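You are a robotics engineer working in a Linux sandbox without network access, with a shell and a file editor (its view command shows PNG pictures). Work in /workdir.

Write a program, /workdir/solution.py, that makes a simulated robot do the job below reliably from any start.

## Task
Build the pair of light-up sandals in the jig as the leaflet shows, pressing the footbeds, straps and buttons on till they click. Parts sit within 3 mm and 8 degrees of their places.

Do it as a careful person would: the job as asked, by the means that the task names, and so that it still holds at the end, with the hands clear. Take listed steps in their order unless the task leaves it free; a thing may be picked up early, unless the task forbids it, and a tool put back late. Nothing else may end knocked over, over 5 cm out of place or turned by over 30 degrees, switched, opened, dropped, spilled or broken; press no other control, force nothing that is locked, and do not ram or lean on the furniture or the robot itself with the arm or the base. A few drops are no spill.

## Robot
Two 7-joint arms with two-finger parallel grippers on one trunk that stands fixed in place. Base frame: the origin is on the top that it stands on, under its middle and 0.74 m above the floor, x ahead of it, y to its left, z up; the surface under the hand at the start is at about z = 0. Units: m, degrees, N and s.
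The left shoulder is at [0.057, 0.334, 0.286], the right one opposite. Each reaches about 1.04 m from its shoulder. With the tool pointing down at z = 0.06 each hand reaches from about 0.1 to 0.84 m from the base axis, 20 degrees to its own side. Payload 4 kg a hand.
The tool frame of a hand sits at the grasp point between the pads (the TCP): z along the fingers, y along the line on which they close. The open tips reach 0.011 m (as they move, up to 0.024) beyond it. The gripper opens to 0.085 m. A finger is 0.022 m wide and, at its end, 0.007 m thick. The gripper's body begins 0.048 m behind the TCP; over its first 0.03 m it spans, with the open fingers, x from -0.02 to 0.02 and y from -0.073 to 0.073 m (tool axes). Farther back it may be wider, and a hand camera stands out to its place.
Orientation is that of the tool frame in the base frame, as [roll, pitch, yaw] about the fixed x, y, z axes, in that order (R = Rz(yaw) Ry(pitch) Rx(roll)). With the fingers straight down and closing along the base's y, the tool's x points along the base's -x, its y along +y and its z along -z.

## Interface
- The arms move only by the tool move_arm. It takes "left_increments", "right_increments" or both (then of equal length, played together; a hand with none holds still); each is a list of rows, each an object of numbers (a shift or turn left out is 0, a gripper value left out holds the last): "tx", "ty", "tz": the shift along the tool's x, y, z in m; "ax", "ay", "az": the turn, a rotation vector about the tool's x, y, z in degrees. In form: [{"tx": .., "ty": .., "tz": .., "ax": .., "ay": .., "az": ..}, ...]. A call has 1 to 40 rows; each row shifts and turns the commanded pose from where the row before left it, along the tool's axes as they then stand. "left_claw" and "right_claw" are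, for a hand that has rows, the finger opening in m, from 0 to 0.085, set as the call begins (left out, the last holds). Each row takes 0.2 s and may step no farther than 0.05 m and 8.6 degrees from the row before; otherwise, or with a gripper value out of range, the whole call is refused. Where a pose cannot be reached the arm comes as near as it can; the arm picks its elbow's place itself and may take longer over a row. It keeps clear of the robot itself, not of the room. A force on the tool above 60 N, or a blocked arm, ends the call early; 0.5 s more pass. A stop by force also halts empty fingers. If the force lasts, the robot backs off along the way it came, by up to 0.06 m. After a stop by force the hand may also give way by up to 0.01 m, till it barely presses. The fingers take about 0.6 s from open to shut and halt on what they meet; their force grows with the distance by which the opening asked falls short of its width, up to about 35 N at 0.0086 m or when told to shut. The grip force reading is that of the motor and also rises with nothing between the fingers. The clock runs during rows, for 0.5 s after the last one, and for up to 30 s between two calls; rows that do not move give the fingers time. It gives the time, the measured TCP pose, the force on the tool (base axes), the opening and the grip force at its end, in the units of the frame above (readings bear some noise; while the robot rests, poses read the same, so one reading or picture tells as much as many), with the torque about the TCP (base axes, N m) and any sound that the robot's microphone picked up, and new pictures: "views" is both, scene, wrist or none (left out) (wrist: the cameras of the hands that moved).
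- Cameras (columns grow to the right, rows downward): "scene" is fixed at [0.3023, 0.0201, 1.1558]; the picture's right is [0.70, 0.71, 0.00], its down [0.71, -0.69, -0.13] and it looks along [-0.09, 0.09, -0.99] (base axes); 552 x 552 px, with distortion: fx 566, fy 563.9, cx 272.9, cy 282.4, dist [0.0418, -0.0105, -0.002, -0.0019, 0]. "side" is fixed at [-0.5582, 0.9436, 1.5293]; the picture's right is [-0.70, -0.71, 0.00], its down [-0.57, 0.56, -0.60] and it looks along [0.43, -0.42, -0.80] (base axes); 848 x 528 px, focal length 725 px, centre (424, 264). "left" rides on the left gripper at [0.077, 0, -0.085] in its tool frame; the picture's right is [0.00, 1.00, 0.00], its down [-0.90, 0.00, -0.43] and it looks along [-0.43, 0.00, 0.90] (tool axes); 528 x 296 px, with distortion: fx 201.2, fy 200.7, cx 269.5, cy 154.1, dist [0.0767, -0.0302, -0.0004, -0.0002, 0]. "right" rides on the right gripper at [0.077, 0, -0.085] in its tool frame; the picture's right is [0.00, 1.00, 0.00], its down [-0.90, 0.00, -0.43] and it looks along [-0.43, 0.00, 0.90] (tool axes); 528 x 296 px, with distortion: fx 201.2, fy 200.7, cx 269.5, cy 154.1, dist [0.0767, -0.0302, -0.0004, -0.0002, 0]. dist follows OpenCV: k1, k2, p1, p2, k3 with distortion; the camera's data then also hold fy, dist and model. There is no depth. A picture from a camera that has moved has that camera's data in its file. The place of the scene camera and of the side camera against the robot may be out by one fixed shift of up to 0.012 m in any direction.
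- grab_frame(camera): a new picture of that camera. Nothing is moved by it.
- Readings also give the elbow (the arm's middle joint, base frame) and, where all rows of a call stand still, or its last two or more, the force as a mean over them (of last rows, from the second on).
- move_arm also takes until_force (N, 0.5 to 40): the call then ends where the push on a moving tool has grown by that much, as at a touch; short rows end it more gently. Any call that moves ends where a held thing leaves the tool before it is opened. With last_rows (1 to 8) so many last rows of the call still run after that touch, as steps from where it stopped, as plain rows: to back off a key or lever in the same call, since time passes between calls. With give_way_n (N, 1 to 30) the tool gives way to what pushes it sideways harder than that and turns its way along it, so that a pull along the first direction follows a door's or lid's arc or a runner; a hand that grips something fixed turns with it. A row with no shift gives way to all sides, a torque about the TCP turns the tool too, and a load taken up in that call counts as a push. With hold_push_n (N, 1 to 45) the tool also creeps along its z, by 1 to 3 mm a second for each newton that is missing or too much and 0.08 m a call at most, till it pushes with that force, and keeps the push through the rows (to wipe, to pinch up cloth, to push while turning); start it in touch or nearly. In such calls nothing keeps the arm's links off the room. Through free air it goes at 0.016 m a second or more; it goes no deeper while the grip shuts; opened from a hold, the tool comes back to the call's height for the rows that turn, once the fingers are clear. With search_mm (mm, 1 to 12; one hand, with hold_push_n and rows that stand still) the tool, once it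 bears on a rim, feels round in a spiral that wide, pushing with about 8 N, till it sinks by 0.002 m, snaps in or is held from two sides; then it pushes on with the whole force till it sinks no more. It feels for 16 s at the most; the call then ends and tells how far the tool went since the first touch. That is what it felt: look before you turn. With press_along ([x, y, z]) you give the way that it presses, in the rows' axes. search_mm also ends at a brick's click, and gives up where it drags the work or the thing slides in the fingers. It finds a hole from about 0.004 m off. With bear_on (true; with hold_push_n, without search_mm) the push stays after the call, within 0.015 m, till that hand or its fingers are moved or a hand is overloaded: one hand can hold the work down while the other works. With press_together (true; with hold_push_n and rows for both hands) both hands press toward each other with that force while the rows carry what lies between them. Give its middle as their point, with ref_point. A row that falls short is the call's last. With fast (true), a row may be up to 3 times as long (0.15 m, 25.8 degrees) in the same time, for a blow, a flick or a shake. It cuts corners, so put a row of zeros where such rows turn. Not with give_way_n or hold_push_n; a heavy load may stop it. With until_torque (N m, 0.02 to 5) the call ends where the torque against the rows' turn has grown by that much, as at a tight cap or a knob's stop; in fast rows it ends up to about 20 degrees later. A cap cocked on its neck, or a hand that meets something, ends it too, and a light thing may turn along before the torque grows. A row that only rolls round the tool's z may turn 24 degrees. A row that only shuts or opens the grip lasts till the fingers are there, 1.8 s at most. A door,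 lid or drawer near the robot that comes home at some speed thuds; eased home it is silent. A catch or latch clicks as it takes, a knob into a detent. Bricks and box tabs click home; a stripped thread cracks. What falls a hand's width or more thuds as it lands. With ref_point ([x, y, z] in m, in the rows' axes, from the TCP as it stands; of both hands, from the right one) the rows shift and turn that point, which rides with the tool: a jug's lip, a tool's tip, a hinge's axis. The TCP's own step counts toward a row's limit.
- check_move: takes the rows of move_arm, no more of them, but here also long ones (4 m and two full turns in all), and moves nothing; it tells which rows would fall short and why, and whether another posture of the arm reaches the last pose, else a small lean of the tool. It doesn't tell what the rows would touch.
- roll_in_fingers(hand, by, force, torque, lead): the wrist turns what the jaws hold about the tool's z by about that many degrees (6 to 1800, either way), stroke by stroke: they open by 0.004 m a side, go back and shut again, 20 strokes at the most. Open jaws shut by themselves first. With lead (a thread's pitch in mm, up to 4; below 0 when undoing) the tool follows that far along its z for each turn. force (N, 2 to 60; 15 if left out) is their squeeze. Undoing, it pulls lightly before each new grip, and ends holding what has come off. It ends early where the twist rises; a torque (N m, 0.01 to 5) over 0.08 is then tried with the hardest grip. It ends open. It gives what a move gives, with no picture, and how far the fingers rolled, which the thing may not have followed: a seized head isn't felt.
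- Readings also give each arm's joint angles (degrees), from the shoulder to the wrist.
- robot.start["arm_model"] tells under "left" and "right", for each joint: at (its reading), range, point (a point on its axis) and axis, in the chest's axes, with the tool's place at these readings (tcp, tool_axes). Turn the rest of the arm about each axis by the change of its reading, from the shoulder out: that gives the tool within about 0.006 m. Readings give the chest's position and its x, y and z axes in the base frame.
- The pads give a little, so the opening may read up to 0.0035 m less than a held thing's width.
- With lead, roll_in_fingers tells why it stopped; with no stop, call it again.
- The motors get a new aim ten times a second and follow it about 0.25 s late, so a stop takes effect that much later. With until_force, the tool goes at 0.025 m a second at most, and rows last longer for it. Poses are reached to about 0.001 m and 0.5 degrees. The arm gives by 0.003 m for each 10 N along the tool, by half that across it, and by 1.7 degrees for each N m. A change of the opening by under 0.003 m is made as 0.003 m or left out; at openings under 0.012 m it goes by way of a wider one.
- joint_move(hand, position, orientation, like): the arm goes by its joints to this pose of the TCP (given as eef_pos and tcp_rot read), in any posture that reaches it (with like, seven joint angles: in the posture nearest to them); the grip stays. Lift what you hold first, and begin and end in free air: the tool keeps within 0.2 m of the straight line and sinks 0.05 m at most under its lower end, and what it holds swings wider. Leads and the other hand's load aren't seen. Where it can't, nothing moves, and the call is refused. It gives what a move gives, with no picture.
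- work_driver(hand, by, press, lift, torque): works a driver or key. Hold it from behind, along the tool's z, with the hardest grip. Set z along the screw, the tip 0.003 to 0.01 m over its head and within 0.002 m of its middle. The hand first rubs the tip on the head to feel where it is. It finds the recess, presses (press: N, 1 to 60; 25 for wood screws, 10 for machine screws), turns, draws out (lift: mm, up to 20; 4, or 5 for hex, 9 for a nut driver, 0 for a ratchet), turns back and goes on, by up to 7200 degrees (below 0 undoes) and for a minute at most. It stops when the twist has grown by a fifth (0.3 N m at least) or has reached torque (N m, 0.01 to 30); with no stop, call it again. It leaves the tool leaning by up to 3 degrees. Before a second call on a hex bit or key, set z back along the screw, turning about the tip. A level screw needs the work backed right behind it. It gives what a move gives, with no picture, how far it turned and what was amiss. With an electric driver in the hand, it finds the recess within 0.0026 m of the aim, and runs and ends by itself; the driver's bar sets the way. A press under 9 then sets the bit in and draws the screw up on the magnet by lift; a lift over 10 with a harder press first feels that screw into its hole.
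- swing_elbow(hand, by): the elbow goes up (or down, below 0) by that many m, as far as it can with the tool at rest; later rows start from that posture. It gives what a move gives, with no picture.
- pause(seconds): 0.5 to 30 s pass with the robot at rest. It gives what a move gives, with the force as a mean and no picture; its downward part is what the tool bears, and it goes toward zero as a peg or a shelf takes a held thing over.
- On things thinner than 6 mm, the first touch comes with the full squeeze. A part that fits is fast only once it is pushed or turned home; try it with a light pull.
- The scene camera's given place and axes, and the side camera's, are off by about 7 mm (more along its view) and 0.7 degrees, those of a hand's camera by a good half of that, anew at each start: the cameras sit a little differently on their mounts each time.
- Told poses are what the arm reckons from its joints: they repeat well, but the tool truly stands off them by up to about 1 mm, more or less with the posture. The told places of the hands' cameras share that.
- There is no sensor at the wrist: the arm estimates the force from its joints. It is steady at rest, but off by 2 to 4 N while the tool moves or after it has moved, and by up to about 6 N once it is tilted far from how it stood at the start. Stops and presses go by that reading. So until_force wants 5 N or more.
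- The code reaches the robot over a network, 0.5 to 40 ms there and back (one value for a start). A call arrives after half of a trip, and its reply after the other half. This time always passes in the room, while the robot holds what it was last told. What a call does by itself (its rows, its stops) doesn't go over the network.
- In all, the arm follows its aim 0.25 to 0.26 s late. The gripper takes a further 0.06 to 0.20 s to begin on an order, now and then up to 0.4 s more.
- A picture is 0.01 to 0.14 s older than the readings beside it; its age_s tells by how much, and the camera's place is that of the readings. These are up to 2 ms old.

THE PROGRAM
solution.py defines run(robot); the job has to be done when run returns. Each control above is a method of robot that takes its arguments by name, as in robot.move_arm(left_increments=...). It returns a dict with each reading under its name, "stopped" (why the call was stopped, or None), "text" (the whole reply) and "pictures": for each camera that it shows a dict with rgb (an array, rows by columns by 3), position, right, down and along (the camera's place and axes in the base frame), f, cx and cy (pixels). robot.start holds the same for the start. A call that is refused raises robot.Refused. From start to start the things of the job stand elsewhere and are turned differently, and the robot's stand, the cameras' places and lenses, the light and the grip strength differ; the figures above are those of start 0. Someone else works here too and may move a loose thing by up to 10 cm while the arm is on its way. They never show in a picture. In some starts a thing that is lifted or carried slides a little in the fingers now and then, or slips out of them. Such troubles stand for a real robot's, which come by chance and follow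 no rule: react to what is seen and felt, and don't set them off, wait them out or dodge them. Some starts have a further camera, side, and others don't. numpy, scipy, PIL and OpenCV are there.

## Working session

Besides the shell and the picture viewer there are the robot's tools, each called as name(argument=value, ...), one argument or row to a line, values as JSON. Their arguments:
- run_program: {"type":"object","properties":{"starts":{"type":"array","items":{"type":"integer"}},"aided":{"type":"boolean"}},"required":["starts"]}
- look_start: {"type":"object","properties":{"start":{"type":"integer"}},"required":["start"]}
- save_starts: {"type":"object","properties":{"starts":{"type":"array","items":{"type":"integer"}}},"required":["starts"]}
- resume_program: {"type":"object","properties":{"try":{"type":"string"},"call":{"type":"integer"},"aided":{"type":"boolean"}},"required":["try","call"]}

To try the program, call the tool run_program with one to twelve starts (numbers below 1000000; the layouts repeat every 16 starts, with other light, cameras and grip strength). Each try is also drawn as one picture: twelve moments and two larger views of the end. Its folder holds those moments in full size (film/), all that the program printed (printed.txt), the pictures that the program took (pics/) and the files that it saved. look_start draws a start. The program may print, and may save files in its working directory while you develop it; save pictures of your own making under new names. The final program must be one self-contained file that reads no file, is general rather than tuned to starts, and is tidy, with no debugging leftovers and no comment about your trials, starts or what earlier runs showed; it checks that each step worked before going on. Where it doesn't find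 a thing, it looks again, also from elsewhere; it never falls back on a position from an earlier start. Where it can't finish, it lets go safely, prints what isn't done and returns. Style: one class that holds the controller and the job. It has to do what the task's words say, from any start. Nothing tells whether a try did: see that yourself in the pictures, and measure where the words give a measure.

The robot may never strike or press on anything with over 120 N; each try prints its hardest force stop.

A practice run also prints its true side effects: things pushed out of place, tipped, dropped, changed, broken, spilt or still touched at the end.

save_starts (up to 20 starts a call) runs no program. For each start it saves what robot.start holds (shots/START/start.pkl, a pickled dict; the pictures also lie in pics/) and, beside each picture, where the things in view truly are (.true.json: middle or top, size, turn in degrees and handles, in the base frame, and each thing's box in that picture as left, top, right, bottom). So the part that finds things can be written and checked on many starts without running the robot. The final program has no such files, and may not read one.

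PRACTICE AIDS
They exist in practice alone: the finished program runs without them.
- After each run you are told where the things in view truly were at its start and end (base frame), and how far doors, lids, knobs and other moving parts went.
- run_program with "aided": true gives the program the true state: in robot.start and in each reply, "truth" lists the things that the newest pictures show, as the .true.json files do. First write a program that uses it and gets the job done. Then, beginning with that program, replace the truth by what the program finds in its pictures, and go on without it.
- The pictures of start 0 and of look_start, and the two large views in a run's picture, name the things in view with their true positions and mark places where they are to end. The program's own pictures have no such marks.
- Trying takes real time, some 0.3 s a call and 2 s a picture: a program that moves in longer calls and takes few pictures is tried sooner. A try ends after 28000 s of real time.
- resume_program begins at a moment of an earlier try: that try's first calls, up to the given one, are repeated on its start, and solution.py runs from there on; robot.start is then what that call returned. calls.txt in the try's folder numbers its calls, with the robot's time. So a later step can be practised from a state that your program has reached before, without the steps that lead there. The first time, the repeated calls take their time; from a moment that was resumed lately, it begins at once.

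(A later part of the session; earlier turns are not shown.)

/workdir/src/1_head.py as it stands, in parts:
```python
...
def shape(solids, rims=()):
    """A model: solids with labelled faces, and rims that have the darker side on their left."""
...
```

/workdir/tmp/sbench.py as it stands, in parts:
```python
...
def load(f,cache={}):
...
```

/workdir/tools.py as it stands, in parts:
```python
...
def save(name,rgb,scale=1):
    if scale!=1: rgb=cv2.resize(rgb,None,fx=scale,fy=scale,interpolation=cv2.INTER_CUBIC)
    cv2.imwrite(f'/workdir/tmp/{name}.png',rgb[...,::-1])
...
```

run_program(
  starts=[196,197,198,199,200,201,202,203,204,205,206,207],
)

```text
start 196: the program ran to its end; ended at 1258 s after 816 calls; force stops 0; side effects: none; picture: runs/037_start196/film.png
truly, at the start (base frame, m): left outsole middle [0.277, 0.146, 0.009], turned -105.0 degrees; light module middle [0.233, 0.487, 0.004], turned -132.0 degrees; arch shank middle [0.166, 0.462, 0.004], turned -95.0 degrees; ball cushion middle [0.412, 0.001, 0.004], turned -57.0 degrees; right outsole middle [0.241, -0.221, 0.009], turned -95.0 degrees; light module middle [0.123, -0.419, 0.004], turned 166.0 degrees; arch shank middle [0.221, -0.426, 0.004], turned -102.0 degrees; ball cushion middle [0.345, -0.54, 0.004], turned 91.0 degrees; left footbed middle [0.296, -0.331, 0.005], turned -93.0 degrees; toe strap middle [0.24, 0.349, 0.025], turned -49.0 degrees; flower button middle [0.475, 0.289, 0.005], turned 29.0 degrees; instep strap middle [0.079, 0.248, 0.03], turned 173.0 degrees; round button middle [0.418, 0.263, 0.005], turned -20.0 degrees; heel strap middle [0.346, 0.454, 0.023], turned 127.0 degrees; right footbed middle [0.251, 0.258, 0.005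], turned -90.0 degrees; toe strap middle [0.44, -0.464, 0.025], turned -35.0 degrees
truly, at the end (base frame, m): left outsole middle [0.276, 0.023, 0.019], turned -91.0 degrees; light module middle [0.221, 0.023, 0.019], turned 89.0 degrees; arch shank middle [0.266, 0.023, 0.019], turned 90.0 degrees; ball cushion middle [0.317, 0.022, 0.019], turned -58.0 degrees; right outsole middle [0.276, -0.083, 0.019], turned -90.0 degrees; light module middle [0.22, -0.083, 0.019], turned 91.0 degrees; arch shank middle [0.264, -0.083, 0.019], turned -90.0 degrees; left footbed middle [0.276, 0.023, 0.029], turned -91.0 degrees; toe strap middle [0.315, 0.023, 0.044], turned -90.0 degrees; flower button middle [0.315, 0.023, 0.069], turned 30.0 degrees; instep strap middle [0.273, 0.023, 0.049], turned 90.0 degrees; round button middle [0.273, 0.023, 0.08], turned -20.0 degrees; heel strap middle [0.211, 0.024, 0.042], turned -91.0 degrees; right footbed middle [0.276, -0.083, 0.029], turned -90.0 degrees; toe strap middle [0.315, -0.083, 0.044], turned 90.0 degrees; flower button middle [0.315, -0.083, 0.069], turned -30.0 degrees
[148 s] left outsole for the left sandal: it isn't where it was
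[1258 s] both sandals are built

start 197: the program ran to its end; ended at 1295 s after 838 calls; force stops 0; side effects: none; picture: runs/037_start197/film.png
truly, at the start (base frame, m): left outsole middle [0.274, 0.087, 0.009], turned -91.0 degrees; light module middle [0.163, 0.368, 0.004], turned -150.0 degrees; arch shank middle [0.284, 0.366, 0.004], turned -107.0 degrees; ball cushion middle [0.346, 0.323, 0.004], turned -56.0 degrees; right outsole middle [0.274, -0.257, 0.009], turned -86.0 degrees; light module middle [0.323, -0.54, 0.004], turned 86.0 degrees; arch shank middle [0.176, -0.544, 0.004], turned -102.0 degrees; ball cushion middle [0.468, -0.373, 0.004], turned 174.0 degrees; left footbed middle [0.294, -0.36, 0.005], turned -91.0 degrees; toe strap middle [0.401, 0.055, 0.025], turned 68.0 degrees; flower button middle [0.293, 0.287, 0.005], turned -30.0 degrees; instep strap middle [0.082, 0.057, 0.03], turned 36.0 degrees; round button middle [0.115, -0.003, 0.005], turned -167.0 degrees; heel strap middle [0.153, 0.244, 0.023], turned 52.0 degrees; right footbed middle [0.29, 0.19, 0.005], turned -83.0 degrees; toe strap middle [0.217, -0.438, 0.025], turned -159.0 degrees
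truly, at the end (base frame, m): left outsole middle [0.276, -0.026, 0.019], turned -90.0 degrees; light module middle [0.22, -0.027, 0.019], turned -90.0 degrees; arch shank middle [0.265, -0.026, 0.019], turned 90.0 degrees; ball cushion middle [0.317, -0.027, 0.019], turned -116.0 degrees; right outsole middle [0.275, -0.133, 0.019], turned -90.0 degrees; light module middle [0.22, -0.133, 0.019], turned 91.0 degrees; arch shank middle [0.265, -0.133, 0.019], turned -90.0 degrees; ball cushion middle [0.317, -0.132, 0.019], turned -156.0 degrees; left footbed middle [0.276, -0.026, 0.029], turned -90.0 degrees; toe strap middle [0.315, -0.027, 0.044], turned 90.0 degrees; flower button middle [0.315, -0.027, 0.069], turned -30.0 degrees; instep strap middle [0.273, -0.026, 0.049], turned 91.0 degrees; round button middle [0.273, -0.026, 0.08], turned 149.0 degrees; heel strap middle [0.21, -0.026, 0.042], turned -91.0 degrees; right footbed middle [0.275, -0.133, 0.029], turned -90.0 degrees; toe strap middle [0.314, -0.133, 0.044], turned -90.0 degrees
[999 s] heel strap for the left sandal: it isn't where it was
[1295 s] both sandals are built

start 198: the program ran to its end; ended at 1907 s after 1043 calls; force stops 0; side effects: none; picture: runs/037_start198/film.png
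truly, at the start (base frame, m): left outsole middle [0.169, 0.041, 0.009], turned -79.0 degrees; light module middle [0.365, 0.261, 0.004], turned -112.0 degrees; arch shank middle [0.274, 0.322, 0.004], turned -88.0 degrees; ball cushion middle [0.306, 0.241, 0.004], turned -173.0 degrees; right outsole middle [0.212, -0.318, 0.009], turned -86.0 degrees; light module middle [0.283, -0.663, 0.004], turned 122.0 degrees; arch shank middle [0.126, -0.544, 0.004], turned -53.0 degrees; ball cushion middle [-0.014, -0.459, 0.004], turned 115.0 degrees; left footbed middle [0.237, -0.436, 0.005], turned -86.0 degrees; toe strap middle [0.35, 0.051, 0.025], turned 133.0 degrees; flower button middle [0.123, 0.141, 0.005], turned -104.0 degrees; instep strap middle [0.395, 0.149, 0.03], turned -62.0 degrees; round button middle [0.055, 0.17, 0.005], turned -141.0 degrees; heel strap middle [0.204, 0.257, 0.023], turned 6.0 degrees; right footbed middle [0.24, 0.153, 0.005], turned -87.0 degrees; toe strap middle [0.101, -0.424, 0.025], turned -24.0 degrees
truly, at the end (base frame, m): left outsole middle [0.277, -0.077, 0.019], turned -90.0 degrees; light module middle [0.221, -0.077, 0.019], turned -89.0 degrees; arch shank middle [0.266, -0.077, 0.019], turned -89.0 degrees; ball cushion middle [0.318, -0.077, 0.019], turned 155.0 degrees; right outsole middle [0.277, -0.183, 0.019], turned -90.0 degrees; light module middle [0.221, -0.183, 0.019], turned -89.0 degrees; arch shank middle [0.266, -0.183, 0.019], turned -90.0 degrees; left footbed middle [0.277, -0.077, 0.029], turned -90.0 degrees; toe strap middle [0.316, -0.077, 0.044], turned 89.0 degrees; flower button middle [0.316, -0.077, 0.069], turned -152.0 degrees; instep strap middle [0.274, -0.077, 0.049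], turned -90.0 degrees; round button middle [0.274, -0.077, 0.08], turned -168.0 degrees; heel strap middle [0.211, -0.077, 0.042], turned -90.0 degrees; right footbed middle [0.277, -0.183, 0.029], turned -89.0 degrees; toe strap middle [0.316, -0.183, 0.044], turned -90.0 degrees; flower button middle [0.316, -0.183, 0.069], turned -89.0 degrees
[444 s] arch shank for the left sandal: it slipped out of the fingers
[646 s] arch shank for the right sandal: it slipped out of the fingers
[697 s] arch shank for the right sandal: the fingers didn't get hold of it
[801 s] arch shank for the right sandal: the fingers didn't get hold of it
[1397 s] heel strap for the left sandal: it slipped out of the fingers
[1566 s] heel strap for the right sandal: it slipped out of the fingers
[1856 s] flower button for the right sandal: it has slid in the fingers
[1907 s] both sandals are built

start 199: the program ran to its end; ended at 2000 s after 1077 calls; force stops 0; side effects: none; picture: runs/037_start199/film.png
truly, at the start (base frame, m): left outsole middle [0.258, 0.072, 0.009], turned -88.0 degrees; light module middle [0.189, 0.299, 0.004], turned -42.0 degrees; arch shank middle [0.26, 0.372, 0.004], turned -124.0 degrees; ball cushion middle [0.314, 0.294, 0.004], turned 6.0 degrees; right outsole middle [0.218, -0.277, 0.009], turned -89.0 degrees; light module middle [0.389, -0.518, 0.004], turned -107.0 degrees; arch shank middle [0.14, -0.515, 0.004], turned -111.0 degrees; ball cushion middle [0.299, -0.509, 0.004], turned -12.0 degrees; left footbed middle [0.256, -0.382, 0.005], turned -89.0 degrees; toe strap middle [0.178, 0.44, 0.025], turned -42.0 degrees; instep strap middle [0.446, 0.177, 0.03], turned -116.0 degrees; round button middle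 [0.283, 0.428, 0.005], turned 72.0 degrees; heel strap middle [-0.043, 0.095, 0.023], turned 180.0 degrees; right footbed middle [0.25, 0.198, 0.005], turned -99.0 degrees; toe strap middle [0.312, -0.588, 0.025], turned -166.0 degrees; flower button middle [0.169, -0.607, 0.005], turned -53.0 degrees
truly, at the end (base frame, m): left outsole middle [0.225, -0.027, 0.019], turned -90.0 degrees; light module middle [0.17, -0.027, 0.019], turned -90.0 degrees; arch shank middle [0.214, -0.027, 0.019], turned 91.0 degrees; ball cushion middle [0.266, -0.027, 0.019], turned 8.0 degrees; right outsole middle [0.226, -0.133, 0.019], turned -90.0 degrees; light module middle [0.169, -0.133, 0.019], turned -89.0 degrees; ball cushion middle [0.267, -0.133, 0.019], turned 55.0 degrees; left footbed middle [0.225, -0.027, 0.029], turned -90.0 degrees; toe strap middle [0.264, -0.027, 0.044], turned -90.0 degrees; flower button middle [0.264, -0.027, 0.069], turned -90.0 degrees; instep strap middle [0.222, -0.027, 0.049], turned -90.0 degrees; round button middle [0.222, -0.027, 0.08], turned 12.0 degrees; heel strap middle [0.16, -0.027, 0.042], turned -90.0 degrees; right footbed middle [0.226, -0.133, 0.029], turned -89.0 degrees; toe strap middle [0.265, -0.133, 0.044], turned -90.0 degrees; flower button middle [0.265, -0.133, 0.069], turned 149.0 degrees
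[370 s] light module for the right sandal: it slipped out of the fingers
[454 s] light module for the right sandal: it slipped out of the fingers
[685 s] light module for the right sandal: it isn't where it was
[963 s] ball cushion for the right sandal: it slipped out of the fingers
[1600 s] heel strap for the right sandal: it slipped out of the fingers
[1726 s] heel strap for the right sandal: it has slid in the fingers
[2000 s] both sandals are built

start 200: the program ran to its end; ended at 1128 s after 733 calls; force stops 0; side effects: none; picture: runs/037_start200/film.png
truly, at the start (base frame, m): left outsole middle [0.237, 0.232, 0.009], turned -96.0 degrees; light module middle [0.377, 0.322, 0.004], turned 105.0 degrees; arch shank middle [0.319, 0.493, 0.004], turned -131.0 degrees; ball cushion middle [0.387, 0.543, 0.004], turned -122.0 degrees; right outsole middle [0.281, -0.094, 0.009], turned -86.0 degrees; light module middle [0.187, -0.3, 0.004], turned 132.0 degrees; arch shank middle [0.274, -0.35, 0.004], turned -102.0 degrees; ball cushion middle [0.339, -0.331, 0.004], turned -140.0 degrees; left footbed middle [0.294, -0.209, 0.005], turned -72.0 degrees; toe strap middle [0.146, 0.556, 0.025], turned -17.0 degrees; flower button middle [0.33, 0.446, 0.005], turned -77.0 degrees; instep strap middle [0.266, 0.603, 0.03], turned 112.0 degrees; round button middle [0.467, 0.44, 0.005], turned -59.0 degrees; heel strap middle [0.094, 0.465, 0.023], turned -106.0 degrees; right footbed middle [0.256, 0.336, 0.005], turned -96.0 degrees; toe strap middle [0.196, -0.461, 0.025], turned -45.0 degrees
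truly, at the end (base frame, m): left outsole middle [0.277, 0.123, 0.019], turned -90.0 degrees; light module middle [0.221, 0.123, 0.019], turned 89.0 degrees; arch shank middle [0.266, 0.123, 0.019], turned 90.0 degrees; ball cushion middle [0.318, 0.123, 0.019], turned 144.0 degrees; right outsole middle [0.277, 0.017, 0.019], turned -90.0 degrees; light module middle [0.221, 0.016, 0.019], turned 92.0 degrees; arch shank middle [0.266, 0.017, 0.019], turned -89.0 degrees; ball cushion middle [0.318, 0.017, 0.019], turned -79.0 degrees; left footbed middle [0.277, 0.123, 0.029], turned -90.0 degrees; toe strap middle [0.316, 0.123, 0.044], turned -90.0 degrees; flower button middle [0.316, 0.123, 0.069], turned -150.0 degrees; instep strap middle [0.274, 0.123, 0.049], turned 90.0 degrees; round button middle [0.274, 0.123, 0.08], turned -123.0 degrees; heel strap middle [0.211, 0.123, 0.042], turned -91.0 degrees; right footbed middle [0.277, 0.017, 0.029], turned -89.0 degrees; toe strap middle [0.316, 0.017, 0.044], turned 90.0 degrees
[1128 s] both sandals are built

start 201: the program ran to its end; ended at 1566 s after 935 calls; force stops 0; side effects: none; picture: runs/037_start201/film.png
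truly, at the start (base frame, m): left outsole middle [0.209, -0.016, 0.009], turned -100.0 degrees; light module middle [0.04, -0.102, 0.004], turned 63.0 degrees; arch shank middle [0.239, 0.262, 0.004], turned -64.0 degrees; ball cushion middle [0.372, 0.367, 0.004], turned 139.0 degrees; right outsole middle [0.271, -0.362, 0.009], turned -106.0 degrees; light module middle [0.183, -0.689, 0.004], turned 68.0 degrees; arch shank middle [0.119, -0.621, 0.004], turned -48.0 degrees; ball cushion middle [0.174, -0.583, 0.004], turned -178.0 degrees; left footbed middle [0.22, -0.497, 0.005], turned -77.0 degrees; toe strap middle [0.429, 0.091, 0.025], turned 85.0 degrees; flower button middle [0.024, 0.104, 0.005], turned -36.0 degrees; instep strap middle [0.011, 0.241, 0.03], turned 75.0 degrees; round button middle [0.381, -0.01, 0.005], turned 64.0 degrees; heel strap middle [0.189, 0.353, 0.023], turned -1.0 degrees; right footbed middle [0.209, 0.119, 0.005], turned -71.0 degrees; toe strap middle [0.382, -0.621, 0.025], turned 17.0 degrees
truly, at the end (base frame, m): left outsole middle [0.226, -0.127, 0.019], turned -90.0 degrees; light module middle [0.17, -0.126, 0.019], turned -90.0 degrees; arch shank middle [0.215, -0.126, 0.019], turned -91.0 degrees; ball cushion middle [0.267, -0.126, 0.019], turned 77.0 degrees; right outsole middle [0.227, -0.233, 0.019], turned -90.0 degrees; left footbed middle [0.226, -0.127, 0.029], turned -90.0 degrees; toe strap middle [0.265, -0.127, 0.044], turned 90.0 degrees; flower button middle [0.265, -0.127, 0.069], turned -91.0 degrees; instep strap middle [0.223, -0.127, 0.049], turned -90.0 degrees; round button middle [0.223, -0.127, 0.08], turned 35.0 degrees; heel strap middle [0.16, -0.126, 0.042], turned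 -91.0 degrees; right footbed middle [0.227, -0.233, 0.029], turned -90.0 degrees; toe strap middle [0.266, -0.233, 0.044], turned 90.0 degrees; flower button middle [0.266, -0.233, 0.069], turned -149.0 degrees; instep strap middle [0.224, -0.233, 0.049], turned 90.0 degrees; round button middle [0.224, -0.233, 0.08], turned 44.0 degrees
[1566 s] both sandals are built

start 202: the program ran to its end; ended at 1206 s after 811 calls; force stops 0; side effects: none; picture: runs/037_start202/film.png
truly, at the start (base frame, m): left outsole middle [0.191, 0.047, 0.009], turned -83.0 degrees; light module middle [0.111, 0.26, 0.004], turned -69.0 degrees; arch shank middle [0.336, 0.246, 0.004], turned -125.0 degrees; ball cushion middle [0.423, 0.355, 0.004], turned -4.0 degrees; right outsole middle [0.23, -0.29, 0.009], turned -81.0 degrees; light module middle [0.124, -0.491, 0.004], turned -15.0 degrees; arch shank middle [0.215, -0.531, 0.004], turned -109.0 degrees; ball cushion middle [0.11, -0.564, 0.004], turned 177.0 degrees; left footbed middle [0.242, -0.409, 0.005], turned -110.0 degrees; toe strap middle [0.406, 0.088, 0.025], turned 125.0 degrees; flower button middle [0.35, 0.423, 0.005], turned 107.0 degrees; instep strap middle [0.319, 0.169, 0.03], turned 33.0 degrees; round button middle [0.43, -0.117, 0.005], turned -4.0 degrees; heel strap middle [0.456, 0.26, 0.023], turned 175.0 degrees; right footbed middle [0.187, 0.172, 0.005], turned -90.0 degrees; toe strap middle [0.276, -0.665, 0.025], turned 25.0 degrees
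truly, at the end (base frame, m): left outsole middle [0.276, -0.077, 0.019], turned -91.0 degrees; ball cushion middle [0.317, -0.078, 0.019], turned -66.0 degrees; right outsole middle [0.277, -0.183, 0.019], turned -90.0 degrees; ball cushion middle [0.318, -0.182, 0.019], turned -18.0 degrees; left footbed middle [0.276, -0.077, 0.029], turned -91.0 degrees; toe strap middle [0.315, -0.077, 0.044], turned 89.0 degrees; flower button middle [0.315, -0.077, 0.069], turned 29.0 degrees; instep strap middle [0.273, -0.077, 0.049], turned 90.0 degrees; round button middle [0.273, -0.077, 0.08], turned -34.0 degrees; heel strap middle [0.21, -0.076, 0.042], turned -91.0 degrees; right footbed middle [0.277, -0.183, 0.029], turned -89.0 degrees; toe strap middle [0.316, -0.183, 0.044], turned 90.0 degrees; flower button middle [0.316, -0.183, 0.069], turned -150.0 degrees; instep strap middle [0.274, -0.183, 0.049], turned -90.0 degrees; round button middle [0.274, -0.183, 0.08], turned 42.0 degrees; heel strap middle [0.211, -0.184, 0.042], turned -90.0 degrees
[1206 s] both sandals are built

start 203: the program ran to its end; ended at 2057 s after 811 calls; force stops 0; side effects: none; picture: runs/037_start203/film.png
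truly, at the start (base frame, m): left outsole middle [0.304, 0.146, 0.009], turned -85.0 degrees; light module middle [0.399, 0.273, 0.004], turned 141.0 degrees; arch shank middle [0.309, 0.451, 0.004], turned -114.0 degrees; ball cushion middle [0.486, 0.164, 0.004], turned 34.0 degrees; right outsole middle [0.295, -0.229, 0.009], turned -90.0 degrees; light module middle [0.39, -0.347, 0.004], turned -37.0 degrees; arch shank middle [0.268, -0.507, 0.004], turned -102.0 degrees; ball cushion middle [0.327, -0.535, 0.004], turned 69.0 degrees; left footbed middle [0.251, -0.318, 0.005], turned -90.0 degrees; toe strap middle [0.164, 0.42, 0.025], turned 40.0 degrees; flower button middle [0.084, 0.518, 0.005], turned -28.0 degrees; instep strap middle [0.17, 0.335, 0.03], turned 171.0 degrees; round button middle [0.431, 0.397, 0.005], turned 79.0 degrees; heel strap middle [0.529, 0.452, 0.023], turned -108.0 degrees; right footbed middle [0.231, 0.26, 0.005], turned -90.0 degrees; toe strap middle [0.382, -0.423, 0.025], turned -66.0 degrees
truly, at the end (base frame, m): left outsole middle [0.276, 0.023, 0.019], turned -90.0 degrees; light module middle [0.219, 0.023, 0.019], turned 90.0 degrees; arch shank middle [0.264, 0.023, 0.019], turned 90.0 degrees; ball cushion middle [0.317, 0.023, 0.019], turned -44.0 degrees; right outsole middle [0.276, -0.083, 0.019], turned -90.0 degrees; light module middle [0.22, -0.083, 0.019], turned 91.0 degrees; arch shank middle [0.266, -0.083, 0.019], turned -89.0 degrees; ball cushion middle [0.433, -0.209, 0.013], turned 120.0 degrees; left footbed middle [0.251, -0.318, 0.005], turned -90.0 degrees; toe strap middle [0.164, 0.42, 0.025], turned 40.0 degrees; flower button middle [0.084, 0.518, 0.005], turned -28.0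 degrees; instep strap middle [0.17, 0.335, 0.03], turned 171.0 degrees; round button middle [0.431, 0.397, 0.005], turned 79.0 degrees; heel strap middle [0.529, 0.452, 0.023], turned -108.0 degrees; right footbed middle [0.231, 0.26, 0.005], turned -90.0 degrees; toe strap middle [0.382, -0.423, 0.025], turned -66.0 degrees
 get at it
[820 s] ball cushion for the right sandal: no hand can get at it
[892 s] ball cushion for the right sandal: no hand can get at it
[931 s] ball cushion for the right sandal: no hand can get at it
[970 s] ball cushion for the right sandal: no hand can get at it
[1005 s] ball cushion for the right sandal: no hand can get at it
[1040 s] ball cushion for the right sandal: no hand can get at it
[1073 s] ball cushion for the right sandal: no hand can get at it
[1111 s] ball cushion for the right sandal: no hand can get at it
[1153 s] ball cushion for the right sandal: no hand can get at it
[1196 s] ball cushion for the right sandal: no hand can get at it
[1249 s] ball cushion for the right sandal: no hand can get at it
[1293 s] ball cushion for the right sandal: no hand can get at it
[1342 s] ball cushion for the right sandal: no hand can get at it
[1384 s] ball cushion for the right sandal: no hand can get at it
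[1423 s] ball cushion for the right sandal: no hand can get at it
[1463 s] ball cushion for the right sandal: no hand can get at it
[1502 s] ball cushion for the right sandal: no hand can get at it
[1542 s] ball cushion for the right sandal: no hand can get at it
[1588 s] ball cushion for the right sandal: no hand can get at it
[1638 s] ball cushion for the right sandal: no hand can get at it
[1693 s] ball cushion for the right sandal: no hand can get at it
[1733 s] ball cushion for the right sandal: no hand can get at it
[1766 s] ball cushion for the right sandal: no hand can get at it
[1800 s] ball cushion for the right sandal: no hand can get at it
[1846 s] ball cushion for the right sandal: no hand can get at it
[1886 s] ball cushion for the right sandal: no hand can get at it
[1922 s] ball cushion for the right sandal: no hand can get at it
[1966 s] ball cushion for the right sandal: no hand can get at it
[2003 s] ball cushion for the right sandal: no hand can get at it
[2040 s] ball cushion for the right sandal: no hand can get at it
[2040 s] the ball cushion for the right sandal couldn't be fitted
[2057 s] not done: ball cushion of the right sandal, left footbed of the left sandal, right footbed of the right sandal, toe strap of the left sandal, toe strap of the right sandal, instep strap of the left sandal, instep strap of the right sandal, heel strap of the left sandal, heel strap of the right sandal, round button of the left sandal, round button of the right sandal, flower button of the left sandal, flower button of the right sandal

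start 204: the program ran to its end; ended at 1248 s after 804 calls; force stops 0; side effects: none; picture: runs/037_start204/film.png
truly, at the start (base frame, m): left outsole middle [0.302, 0.261, 0.009], turned -93.0 degrees; light module middle [0.545, 0.43, 0.004], turned 11.0 degrees; arch shank middle [0.125, 0.422, 0.004], turned -79.0 degrees; ball cushion middle [0.368, 0.535, 0.004], turned 65.0 degrees; right outsole middle [0.346, -0.089, 0.009], turned -108.0 degrees; light module middle [0.369, -0.487, 0.004], turned 166.0 degrees; arch shank middle [0.268, -0.392, 0.004], turned -52.0 degrees; ball cushion middle [0.442, -0.3, 0.004], turned 6.0 degrees; left footbed middle [0.339, -0.223, 0.005], turned -96.0 degrees; toe strap middle [0.043, 0.434, 0.025], turned -147.0 degrees; flower button middle [0.456, 0.326, 0.005], turned -84.0 degrees; instep strap middle [0.171, 0.357, 0.03], turned -106.0 degrees; round button middle [0.507, 0.335, 0.005], turned -93.0 degrees; heel strap middle [0.232, 0.585, 0.023], turned -148.0 degrees; right footbed middle [0.308, 0.39, 0.005], turned -54.0 degrees; toe strap middle [0.325, -0.327, 0.025], turned 76.0 degrees
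truly, at the end (base frame, m): left outsole middle [0.277, 0.123, 0.019], turned -90.0 degrees; light module middle [0.221, 0.124, 0.019], turned -90.0 degrees; arch shank middle [0.266, 0.123, 0.019], turned 89.0 degrees; ball cushion middle [0.318, 0.123, 0.019], turned 4.0 degrees; right outsole middle [0.276, 0.017, 0.019], turned -90.0 degrees; light module middle [0.22, 0.017, 0.019], turned -91.0 degrees; arch shank middle [0.265, 0.017, 0.019], turned 90.0 degrees; ball cushion middle [0.318, 0.017, 0.019], turned 66.0 degrees; left footbed middle [0.277, 0.123, 0.029], turned -91.0 degrees; toe strap middle [0.316, 0.123, 0.044], turned 90.0 degrees; flower button middle [0.316, 0.123, 0.069], turned 150.0 degrees; instep strap middle [0.274, 0.123, 0.049], turned -91.0 degrees; round button middle [0.274, 0.123, 0.08], turned -124.0 degrees; heel strap middle [0.211, 0.124, 0.042], turned -91.0 degrees; right footbed middle [0.276, 0.017, 0.029], turned -90.0 degrees; toe strap middle [0.315, 0.016, 0.044], turned 90.0 degrees
[413 s] arch shank for the left sandal: it isn't where it was
[1248 s] both sandals are built

start 205: the program ran to its end; ended at 4202 s after 1656 calls; force stops 0; side effects: none; picture: runs/037_start205/film.png
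truly, at the start (base frame, m): left outsole middle [0.297, 0.143, 0.009], turned -105.0 degrees; light module middle [0.197, 0.41, 0.004], turned 103.0 degrees; arch shank middle [0.34, 0.45, 0.004], turned -67.0 degrees; ball cushion middle [0.433, 0.26, 0.004], turned 11.0 degrees; right outsole middle [0.23, -0.216, 0.009], turned -91.0 degrees; light module middle [0.1, -0.248, 0.004], turned 171.0 degrees; arch shank middle [0.142, -0.444, 0.004], turned -48.0 degrees; ball cushion middle [0.409, -0.21, 0.004], turned -11.0 degrees; left footbed middle [0.262, -0.339, 0.005], turned -98.0 degrees; toe strap middle [0.075, 0.119, 0.025], turned 30.0 degrees; flower button middle [0.451, 0.108, 0.005], turned -105.0 degrees; instep strap middle [0.252, 0.52, 0.03], turned -77.0 degrees; round button middle [0.028, 0.229, 0.005], turned -51.0 degrees; heel strap middle [0.51, 0.295, 0.023], turned -83.0 degrees; right footbed middle [0.289, 0.308, 0.005], turned -63.0 degrees; toe strap middle [0.462, -0.333, 0.025], turned -26.0 degrees
truly, at the end (base frame, m): left outsole middle [0.277, 0.023, 0.019], turned -90.0 degrees; light module middle [0.221, 0.024, 0.019], turned 90.0 degrees; arch shank middle [0.267, 0.023, 0.019], turned -89.0 degrees; ball cushion middle [0.319, 0.023, 0.019], turned -22.0 degrees; right outsole middle [0.277, -0.083, 0.019], turned -90.0 degrees; light module middle [0.221, -0.082, 0.019], turned 90.0 degrees; ball cushion middle [0.318, -0.082, 0.019], turned -10.0 degrees; left footbed middle [0.277, 0.023, 0.029], turned -91.0 degrees; toe strap middle [0.316, 0.023, 0.044], turned -90.0 degrees; flower button middle [0.451, 0.108, 0.005], turned -105.0 degrees; instep strap middle [0.274, 0.023, 0.049], turned -90.0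 degrees; round button middle [0.297, 0.012, 0.039], turned 119.0 degrees; heel strap middle [0.211, 0.024, 0.042], turned -91.0 degrees; right footbed middle [0.277, -0.083, 0.029], turned -90.0 degrees; toe strap middle [0.316, -0.083, 0.044], turned 90.0 degrees; flower button middle [0.433, -0.534, 0.005], turned -144.0 degrees
[941 s] heel strap for the right sandal: it isn't where it was
[1066 s] round button for the left sandal: it slipped out of the fingers
[1111 s] round button for the left sandal: no hand can get at it
[1232 s] round button for the left sandal: no hand can get at it
[1291 s] round button for the left sandal: no hand can get at it
[1421 s] round button for the left sandal: no hand can get at it
[1527 s] round button for the left sandal: no hand can get at it
[1623 s] round button for the left sandal: no hand can get at it
[1709 s] round button for the left sandal: no hand can get at it
[1834 s] round button for the left sandal: no hand can get at it
[1936 s] round button for the left sandal: no hand can get at it
[2040 s] round button for the left sandal: no hand can get at it
[2112 s] round button for the left sandal: no hand can get at it
[2160 s] round button for the left sandal: no hand can get at it
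[2648 s] round button for the left sandal: no hand can get at it
[2783 s] round button for the left sandal: no hand can get at it
[2833 s] round button for the left sandal: no hand can get at it
[2955 s] round button for the left sandal: no hand can get at it
[3052 s] round button for the left sandal: no hand can get at it
[3101 s] round button for the left sandal: no hand can get at it
[3162 s] round button for the left sandal: no hand can get at it
[3220 s] round button for the left sandal: no hand can get at it
[3283 s] round button for the left sandal: no hand can get at it
[3340 s] round button for the left sandal: no hand can get at it
[3444 s] round button for the left sandal: no hand can get at it
[3494 s] round button for the left sandal: no hand can get at it
[3599 s] round button for the left sandal: no hand can get at it
[3686 s] round button for the left sandal: no hand can get at it
[3743 s] round button for the left sandal: no hand can get at it
[3872 s] round button for the left sandal: no hand can get at it
[3931 s] round button for the left sandal: no hand can get at it
[3990 s] round button for the left sandal: no hand can get at it
[4042 s] round button for the left sandal: no hand can get at it
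[4122 s] round button for the left sandal: no hand can get at it
[4181 s] round button for the left sandal: no hand can get at it
[4181 s] the round button for the left sandal couldn't be fitted
[4202 s] not done: round button of the left sandal, round button of the right sandal, flower button of the left sandal, flower button of the right sandal

start 206: the program ran to its end; ended at 1385 s after 888 calls; force stops 0; side effects: none; picture: runs/037_start206/film.png
truly, at the start (base frame, m): left outsole middle [0.244, 0.216, 0.009], turned -92.0 degrees; light module middle [0.266, 0.525, 0.004], turned 144.0 degrees; arch shank middle [0.279, 0.475, 0.004], turned -107.0 degrees; ball cushion middle [0.159, 0.343, 0.004], turned 155.0 degrees; right outsole middle [0.266, -0.173, 0.009], turned -89.0 degrees; light module middle [0.13, -0.441, 0.004], turned -34.0 degrees; arch shank middle [0.221, -0.435, 0.004], turned -57.0 degrees; ball cushion middle [0.437, -0.259, 0.004], turned 26.0 degrees; left footbed middle [0.231, -0.309, 0.005], turned -68.0 degrees; toe strap middle [0.097, 0.406, 0.025], turned 169.0 degrees; flower button middle [0.395, 0.252, 0.005], turned -163.0 degrees; instep strap middle [0.088, 0.168, 0.03], turned 145.0 degrees; round button middle [0.43, 0.306, 0.005], turned -59.0 degrees; heel strap middle [0.498, 0.557, 0.023], turned -173.0 degrees; right footbed middle [0.283, 0.324, 0.005], turned -76.0 degrees; toe strap middle [0.233, -0.511, 0.025], turned 66.0 degrees
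truly, at the end (base frame, m): left outsole middle [0.277, 0.073, 0.019], turned -90.0 degrees; light module middle [0.221, 0.074, 0.019], turned 90.0 degrees; arch shank middle [0.267, 0.073, 0.019], turned 90.0 degrees; ball cushion middle [0.318, 0.073, 0.019], turned 139.0 degrees; right outsole middle [0.276, -0.033, 0.019], turned -90.0 degrees; light module middle [0.22, -0.033, 0.019], turned 91.0 degrees; arch shank middle [0.266, -0.032, 0.019], turned 90.0 degrees; ball cushion middle [0.318, -0.033, 0.019], turned 56.0 degrees; left footbed middle [0.277, 0.073, 0.029], turned -91.0 degrees; toe strap middle [0.316, 0.073, 0.044], turned -90.0 degrees; flower button middle [0.316, 0.073, 0.069], turned -149.0 degrees; instep strap middle [0.274, 0.073, 0.049], turned 89.0 degrees; round button middle [0.274, 0.073, 0.08], turned -90.0 degrees; heel strap middle [0.211, 0.074, 0.042], turned -91.0 degrees; right footbed middle [0.276, -0.033, 0.029], turned -89.0 degrees; toe strap middle [0.315, -0.032, 0.044], turned 90.0 degrees
[186 s] right outsole for the right sandal: it isn't where it was
[404 s] arch shank for the left sandal: it slipped out of the fingers
[1262 s] flower button for the left sandal: it has slid in the fingers
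[1385 s] both sandals are built

start 207: the program ran to its end; ended at 1690 s after 962 calls; force stops 0; side effects: none; picture: runs/037_start207/film.png
truly, at the start (base frame, m): left outsole middle [0.311, 0.357, 0.009], turned -99.0 degrees; light module middle [0.253, 0.565, 0.004], turned -75.0 degrees; arch shank middle [0.215, 0.623, 0.004], turned -106.0 degrees; ball cushion middle [0.451, 0.452, 0.004], turned 156.0 degrees; right outsole middle [0.161, 0.006, 0.009], turned -112.0 degrees; light module middle [0.206, -0.242, 0.004], turned -169.0 degrees; arch shank middle [0.117, -0.194, 0.004], turned -79.0 degrees; ball cushion middle [0.417, -0.007, 0.004], turned -145.0 degrees; left footbed middle [0.25, -0.119, 0.005], turned -97.0 degrees; toe strap middle [0.161, 0.699, 0.025], turned -41.0 degrees; flower button middle [0.17, 0.456, 0.005], turned -78.0 degrees; instep strap middle [0.417, 0.601, 0.03], turned 50.0 degrees; round button middle [0.317, 0.696, 0.005], turned -129.0 degrees; heel strap middle [0.074, 0.521, 0.023], turned -171.0 degrees; right footbed middle [0.302, 0.486, 0.005], turned -106.0 degrees; toe strap middle [0.028, -0.211, 0.025], turned 84.0 degrees
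truly, at the end (base frame, m): left outsole middle [0.276, 0.223, 0.019], turned -90.0 degrees; light module middle [0.221, 0.224, 0.019], turned 91.0 degrees; arch shank middle [0.266, 0.224, 0.019], turned 89.0 degrees; right outsole middle [0.276, 0.117, 0.019], turned -90.0 degrees; light module middle [0.22, 0.117, 0.019], turned 90.0 degrees; arch shank middle [0.266, 0.117, 0.019], turned -90.0 degrees; ball cushion middle [0.318, 0.117, 0.019], turned -146.0 degrees; left footbed middle [0.276, 0.223, 0.029], turned -90.0 degrees; toe strap middle [0.315, 0.223, 0.044], turned -90.0 degrees; flower button middle [0.315, 0.223, 0.069], turned -30.0 degrees; instep strap middle [0.273, 0.223, 0.049], turned -90.0 degrees; round button middle [0.273, 0.223, 0.08], turned 142.0 degrees; heel strap middle [0.211, 0.223, 0.042], turned -90.0 degrees; right footbed middle [0.276, 0.117, 0.029], turned -90.0 degrees; toe strap middle [0.315, 0.117, 0.044], turned 90.0 degrees; flower button middle [0.315, 0.117, 0.069], turned -29.0 degrees
[359 s] light module for the left sandal: it slipped out of the fingers
[974 s] toe strap for the right sandal: it slipped out of the fingers
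[1500 s] round button for the right sandal: it slipped out of the fingers
[1690 s] both sandals are built
```

View /workdir/runs/037_start203/film.png

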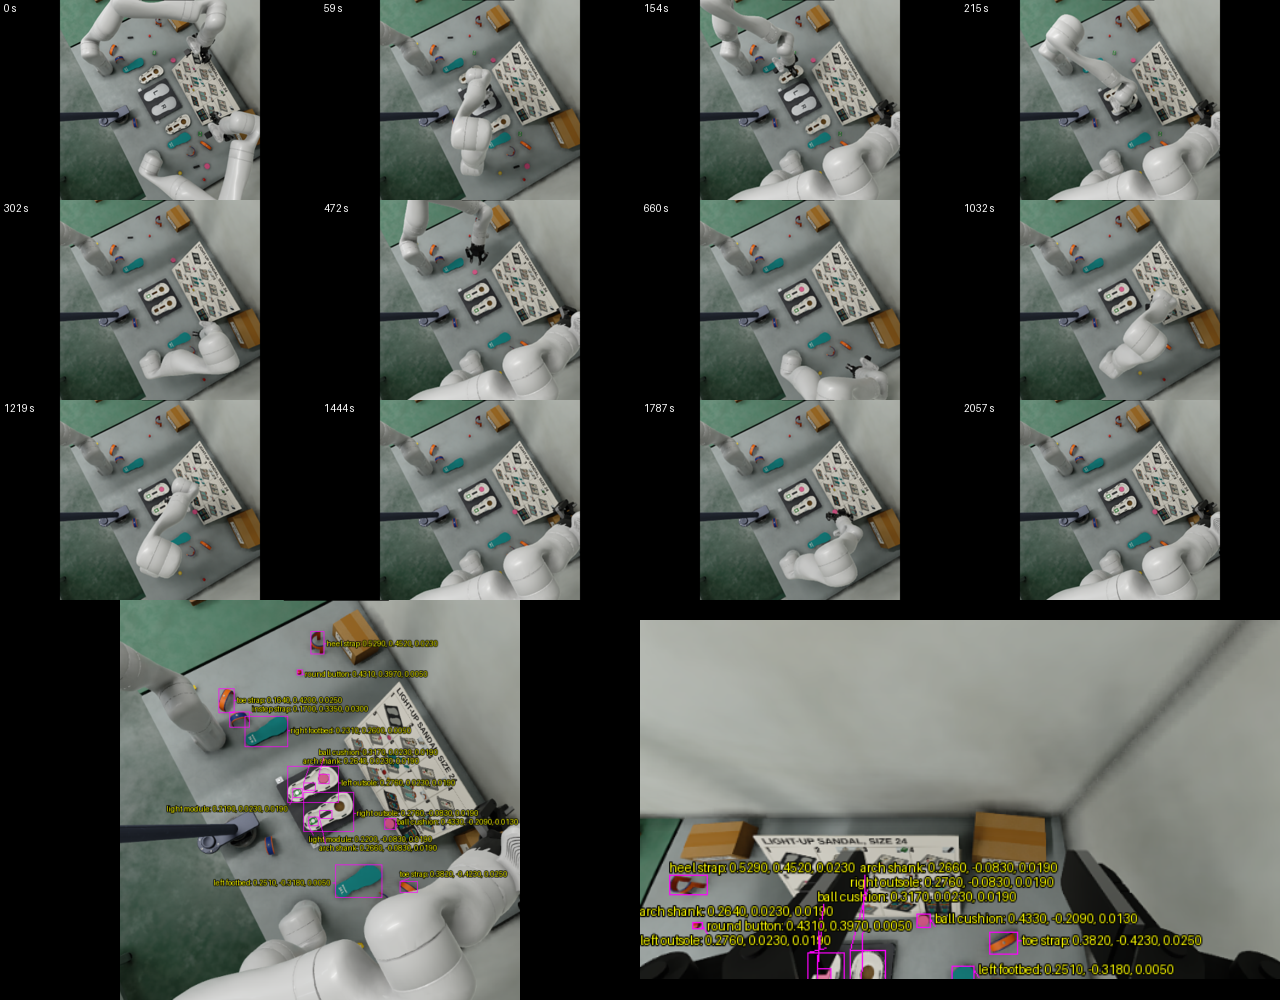

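View /workdir/runs/037_start205/film.png

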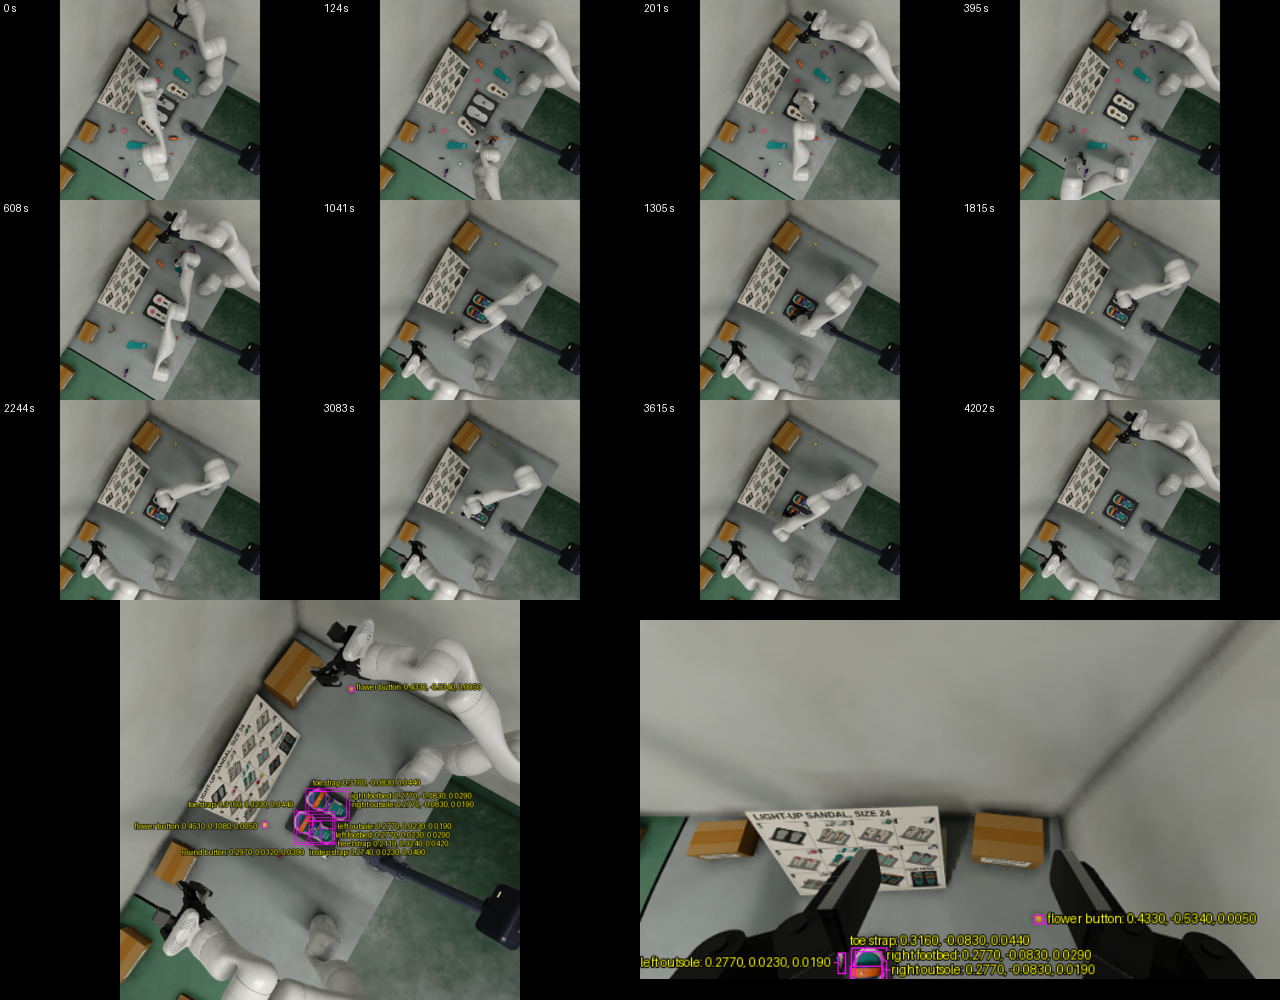

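```bash
cd /workdir; head -8 runs/037_start203/printed.txt; ls runs/037_start203 runs/037_start203/film; ls runs/037_start203/pics | wc -l; cat tmp/where.py; cat tmp/pics.py; cat tmp/crop.py
```

```text
[536 s] ball cushion for the right sandal: it slipped out of the fingers
[600 s] ball cushion for the right sandal: it slipped out of the fingers
[664 s] ball cushion for the right sandal: it slipped out of the fingers
[692 s] ball cushion for the right sandal: no hand can get at it
[724 s] ball cushion for the right sandal: no hand can get at it
[754 s] ball cushion for the right sandal: no hand can get at it
[820 s] ball cushion for the right sandal: no hand can get at it
[892 s] ball cushion for the right sandal: no hand can get at it
runs/037_start203:
calls.txt
film
film.png
pics
printed.txt
solution.py

runs/037_start203/film:
00_0s.png
01_59s.png
02_154s.png
03_215s.png
04_302s.png
05_472s.png
06_660s.png
07_1032s.png
08_1219s.png
09_1444s.png
10_1787s.png
11_2057s.png
482
import sys,glob,json,numpy as np,cv2,re
from PIL import Image
run=sys.argv[1]; P=np.array([float(x) for x in sys.argv[2].split(',')]); lo=int(sys.argv[3]); tiles=[]
for f in sorted(glob.glob(f'runs/{run}/pics/*.json'),key=lambda f:int(f.split('/')[-1].split('_')[0])):
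    n=int(f.split('/')[-1].split('_')[0])
    if n<lo: continue
    j=json.load(open(f)); d=P-j['position']; x,y,z=(d@j[k] for k in('right','down','along'))
    if z<0.02: continue
    u,v=j['f']*x/z+j['cx'],j['f']*y/z+j['cy']
    if 0<u<528 and 0<v<296 and np.linalg.norm(d)<0.55:
        print(n,np.round(j['position'],3),round(u),round(v),round(np.linalg.norm(d),2))
        im=np.array(Image.open(f[:-5]+'.png').convert('RGB')); cv2.circle(im,(int(u),int(v)),30,(0,255,0),1); cv2.putText(im,str(n),(5,20),0,0.7,(255,255,0),2); tiles.append(im)
tiles=tiles[:9]
while len(tiles)%3: tiles.append(0*tiles[0])
Image.fromarray(np.vstack([np.hstack(tiles[i:i+3]) for i in range(0,len(tiles),3)])).save('tmp/a.png')
import sys,dev,numpy as np,cv2,tools
d=dev.rundir(sys.argv[1]); L=dev.records(d+'/log.pkl'); ims=[]
for n in map(int,sys.argv[2:]):
    while L[n][0]!='grab_frame': n+=1
    im=list(L[n][2]['pictures'].values())[0]['rgb'].copy(); cv2.putText(im,str(n),(3,16),0,0.6,(255,255,0),2); ims.append(im)
tools.save('a',tools.grid(ims,min(3,len(ims))))
"""crop.py RUN zoom half  call:x,y,z ... : zoomed crops around room points (mm)"""
import sys,dev,main,numpy as np,types,cv2,tools,glob,pickle
from main import *
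run=sys.argv[1]; zoom=float(sys.argv[2]); half=int(sys.argv[3]); d=dev.rundir(run); L=dev.records(d+'/log.pkl')
c=dev.offline(run,sorted(int(f.split('_')[-1][:-4]) for f in glob.glob(d+'/state_*'))[0]); ims=[]
for a in sys.argv[4:]:
    n,p=a.split(':'); n=int(n); p=np.array(p.split(','),float)/1000
    while L[n][0]!='grab_frame': n+=1
    k=n
    while isinstance(L[k][2],str) or 'left_eef_pos' not in L[k][2]: k-=1
    c.reading=L[k][2]; cam=L[n][1]['camera']; v=c.as_view(cam,L[n][2]['pictures'][cam])
    im=dev.overlay(c,v,[],centre=p,half=half,scale=zoom); cv2.putText(im,str(n),(3,12),0,0.45,(255,255,0)); ims.append(im)
tools.save('a',tools.grid(ims,min(len(ims),int(1300//ims[0].shape[1]))))
```

```bash
cd /workdir; ls runs/037_start203/pics | tail -4; cat > tmp/zoom.py <<'E'
"""zoom.py RUN x,y,z first count half zoom: crops of an unaided run's pictures around a room point"""
import sys,glob,json,numpy as np,cv2
from PIL import Image
run=sys.argv[1]; P=np.array([float(x) for x in sys.argv[2].split(',')]); lo=int(sys.argv[3]); cnt=int(sys.argv[4]); half=int(sys.argv[5]); zoom=int(sys.argv[6]); tiles=[]
for f in sorted(glob.glob(f'runs/{run}/pics/*.json'),key=lambda f:int(f.split('/')[-1].split('_')[0])):
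    n=int(f.split('/')[-1].split('_')[0])
    if n<lo: continue
    j=json.load(open(f)); d=P-j['position']; x,y,z=(d@j[k] for k in('right','down','along'))
    if z<0.02: continue
    u,v=j['f']*x/z+j['cx'],j['f']*y/z+j['cy']
    if 0<u<528 and 0<v<296 and np.linalg.norm(d)<0.3:
        im=np.array(Image.open(f[:-5]+'.png').convert('RGB'))
        im=cv2.getRectSubPix(im,(2*half,2*half),(float(u),float(v))); im=cv2.resize(im,None,fx=zoom,fy=zoom,interpolation=cv2.INTER_CUBIC)
        cv2.putText(im,str(n),(5,20),0,0.7,(255,255,0),2); tiles.append(im)
        if len(tiles)==cnt: break
w=max(1,1300//tiles[0].shape[1])
while len(tiles)%w: tiles.append(0*tiles[0])
Image.fromarray(np.vstack([np.hstack(tiles[i:i+w]) for i in range(0,len(tiles),w)])).save('tmp/a.png')
E
python3 tmp/zoom.py 037_start203 0.433,-0.209,0.013 90 12 40 4; cp tmp/a.png tmp/b.png; python3 tmp/zoom.py 037_start205 0.297,0.012,0.039 150 12 40 4; sed -n 1,60p src/1_head.py
```

```text
865_right.json
865_right.png
868_right.json
868_right.png
"""Builds the pair of light-up sandals in the jig, in the order of the leaflet.

Poses are 4x4 matrices in metres; the parts' models are written in millimetres. The jig's and the
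parts' frames have x to the wearer's right, y toward the toes and z up from their underside.
"""
import itertools
import math

import cv2
import numpy as np
from scipy.interpolate import CubicSpline
from scipy.spatial import ConvexHull, cKDTree
from scipy.spatial.transform import Rotation

SIDES = ("left", "right")
X, Y, Z = np.eye(3)
STEPS = ("{} outsole", "light module", "arch shank", "ball cushion", "{} footbed", "toe strap", "instep strap",
         "heel strap", "round button", "flower button")
OPEN = 0.085
STIFFNESS = 2500.0  # N/m along the tool
PAD_STIFFNESS = 25000.0
TRAVEL_FLOOR = 0.105  # above everything on the bench and in the jig
LIFT = 0.11
MARGIN = 0.003  # between each open finger and the part
LEAST_STROKE = 0.0032  # of the fingers
SQUEEZE = 0.011  # by which the opening asked for falls short of the part
LEANS = (-38, 56)  # how far the hand can lean with its finger tips at the bench
CAMERA = np.array([[0.0, -0.9028, -0.43, 0.0768], [1.0, 0.0, 0.0, 0.0], [0.0, -0.43, 0.9028, -0.0845], [0, 0, 0, 1]])

# Hue and half its range in degrees, least saturation.
PAINTS = {"red": (2, 9, 0.5), "orange": (17, 14, 0.55), "yellow": (46, 11, 0.5), "green": (124, 22, 0.35),
          "teal": (181, 16, 0.45), "blue": (232, 26, 0.3), "pink": (339, 14, 0.3), "brown": (31, 9, 0.4)}
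LABELS = ["none", "dark", "light", "hidden", *PAINTS]
HIDDEN = LABELS.index("hidden")
TINTS = np.float32([0 * Z, Z, 0 * Z, 0 * Z] + [(math.cos(math.radians(hue)), math.sin(math.radians(hue)), 0)
                                               for hue, _, _ in PAINTS.values()])
# The range of hues and the least saturation by which parts are first noticed, and the score that they must reach.
FAMILIES = {"brown": (23, 40, 0.33, 0.55), "warm": (205, 27, 0.18, 0.38), "yellow": (38, 70, 0.35, 0.4),
            "green": (95, 155, 0.2, 0.3), "teal": (165, 200, 0.35, 0.5), "dark": (0, 0, 0, 0.62)}

SOLE = np.array([
    (3.0, -87.7), (15.2, -83.9), (25.2, -75.1), (30.5, -63.1), (31.3, -50.3), (31.0, -38.1), (30.6, -26.1),
    (31.8, -12.6), (32.3, 0.2), (33.9, 12.1), (38.3, 25.8), (38.9, 39.0), (39.0, 51.2), (35.9, 63.3), (28.2, 73.7),
    (18.0, 81.0), (6.3, 85.6), (-6.0, 87.6), (-18.5, 87.4), (-29.9, 81.8), (-36.7, 70.2), (-39.1, 56.7), (-39.2, 44.2),
    (-39.0, 30.7), (-36.9, 20.0), (-32.9, 7.3), (-32.4, -8.0), (-29.8, -20.1), (-27.7, -30.7), (-30.8, -41.9),
    (-31.4, -54.1), (-29.7, -66.9), (-21.7, -79.1), (-9.8, -86.3), (3.0, -87.7)])
NEST_X = {"left": -53.36, "right": 53.36}
NEST_FLOOR, JIG_TOP, JIG_HALF = 10.6, 15.0, (110.0, 105.0)
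SOLE_TOP, BED_FLOOR = 17.9, 14.0
LEAFLET_TILT = 60
# The cardboard boxes at the bench's far edge, in the jig's frame: middle, turn and size.
BOXES = (((-433, 383, 0), 4, (148, 108, 128)), ((422, 371, 0), -6, (208, 138, 208)))


# ---------------------------------------------------------------- geometry

def turn(axis, degrees):
    return Rotation.from_rotvec(np.multiply.outer(np.radians(degrees), axis)).as_matrix()
```

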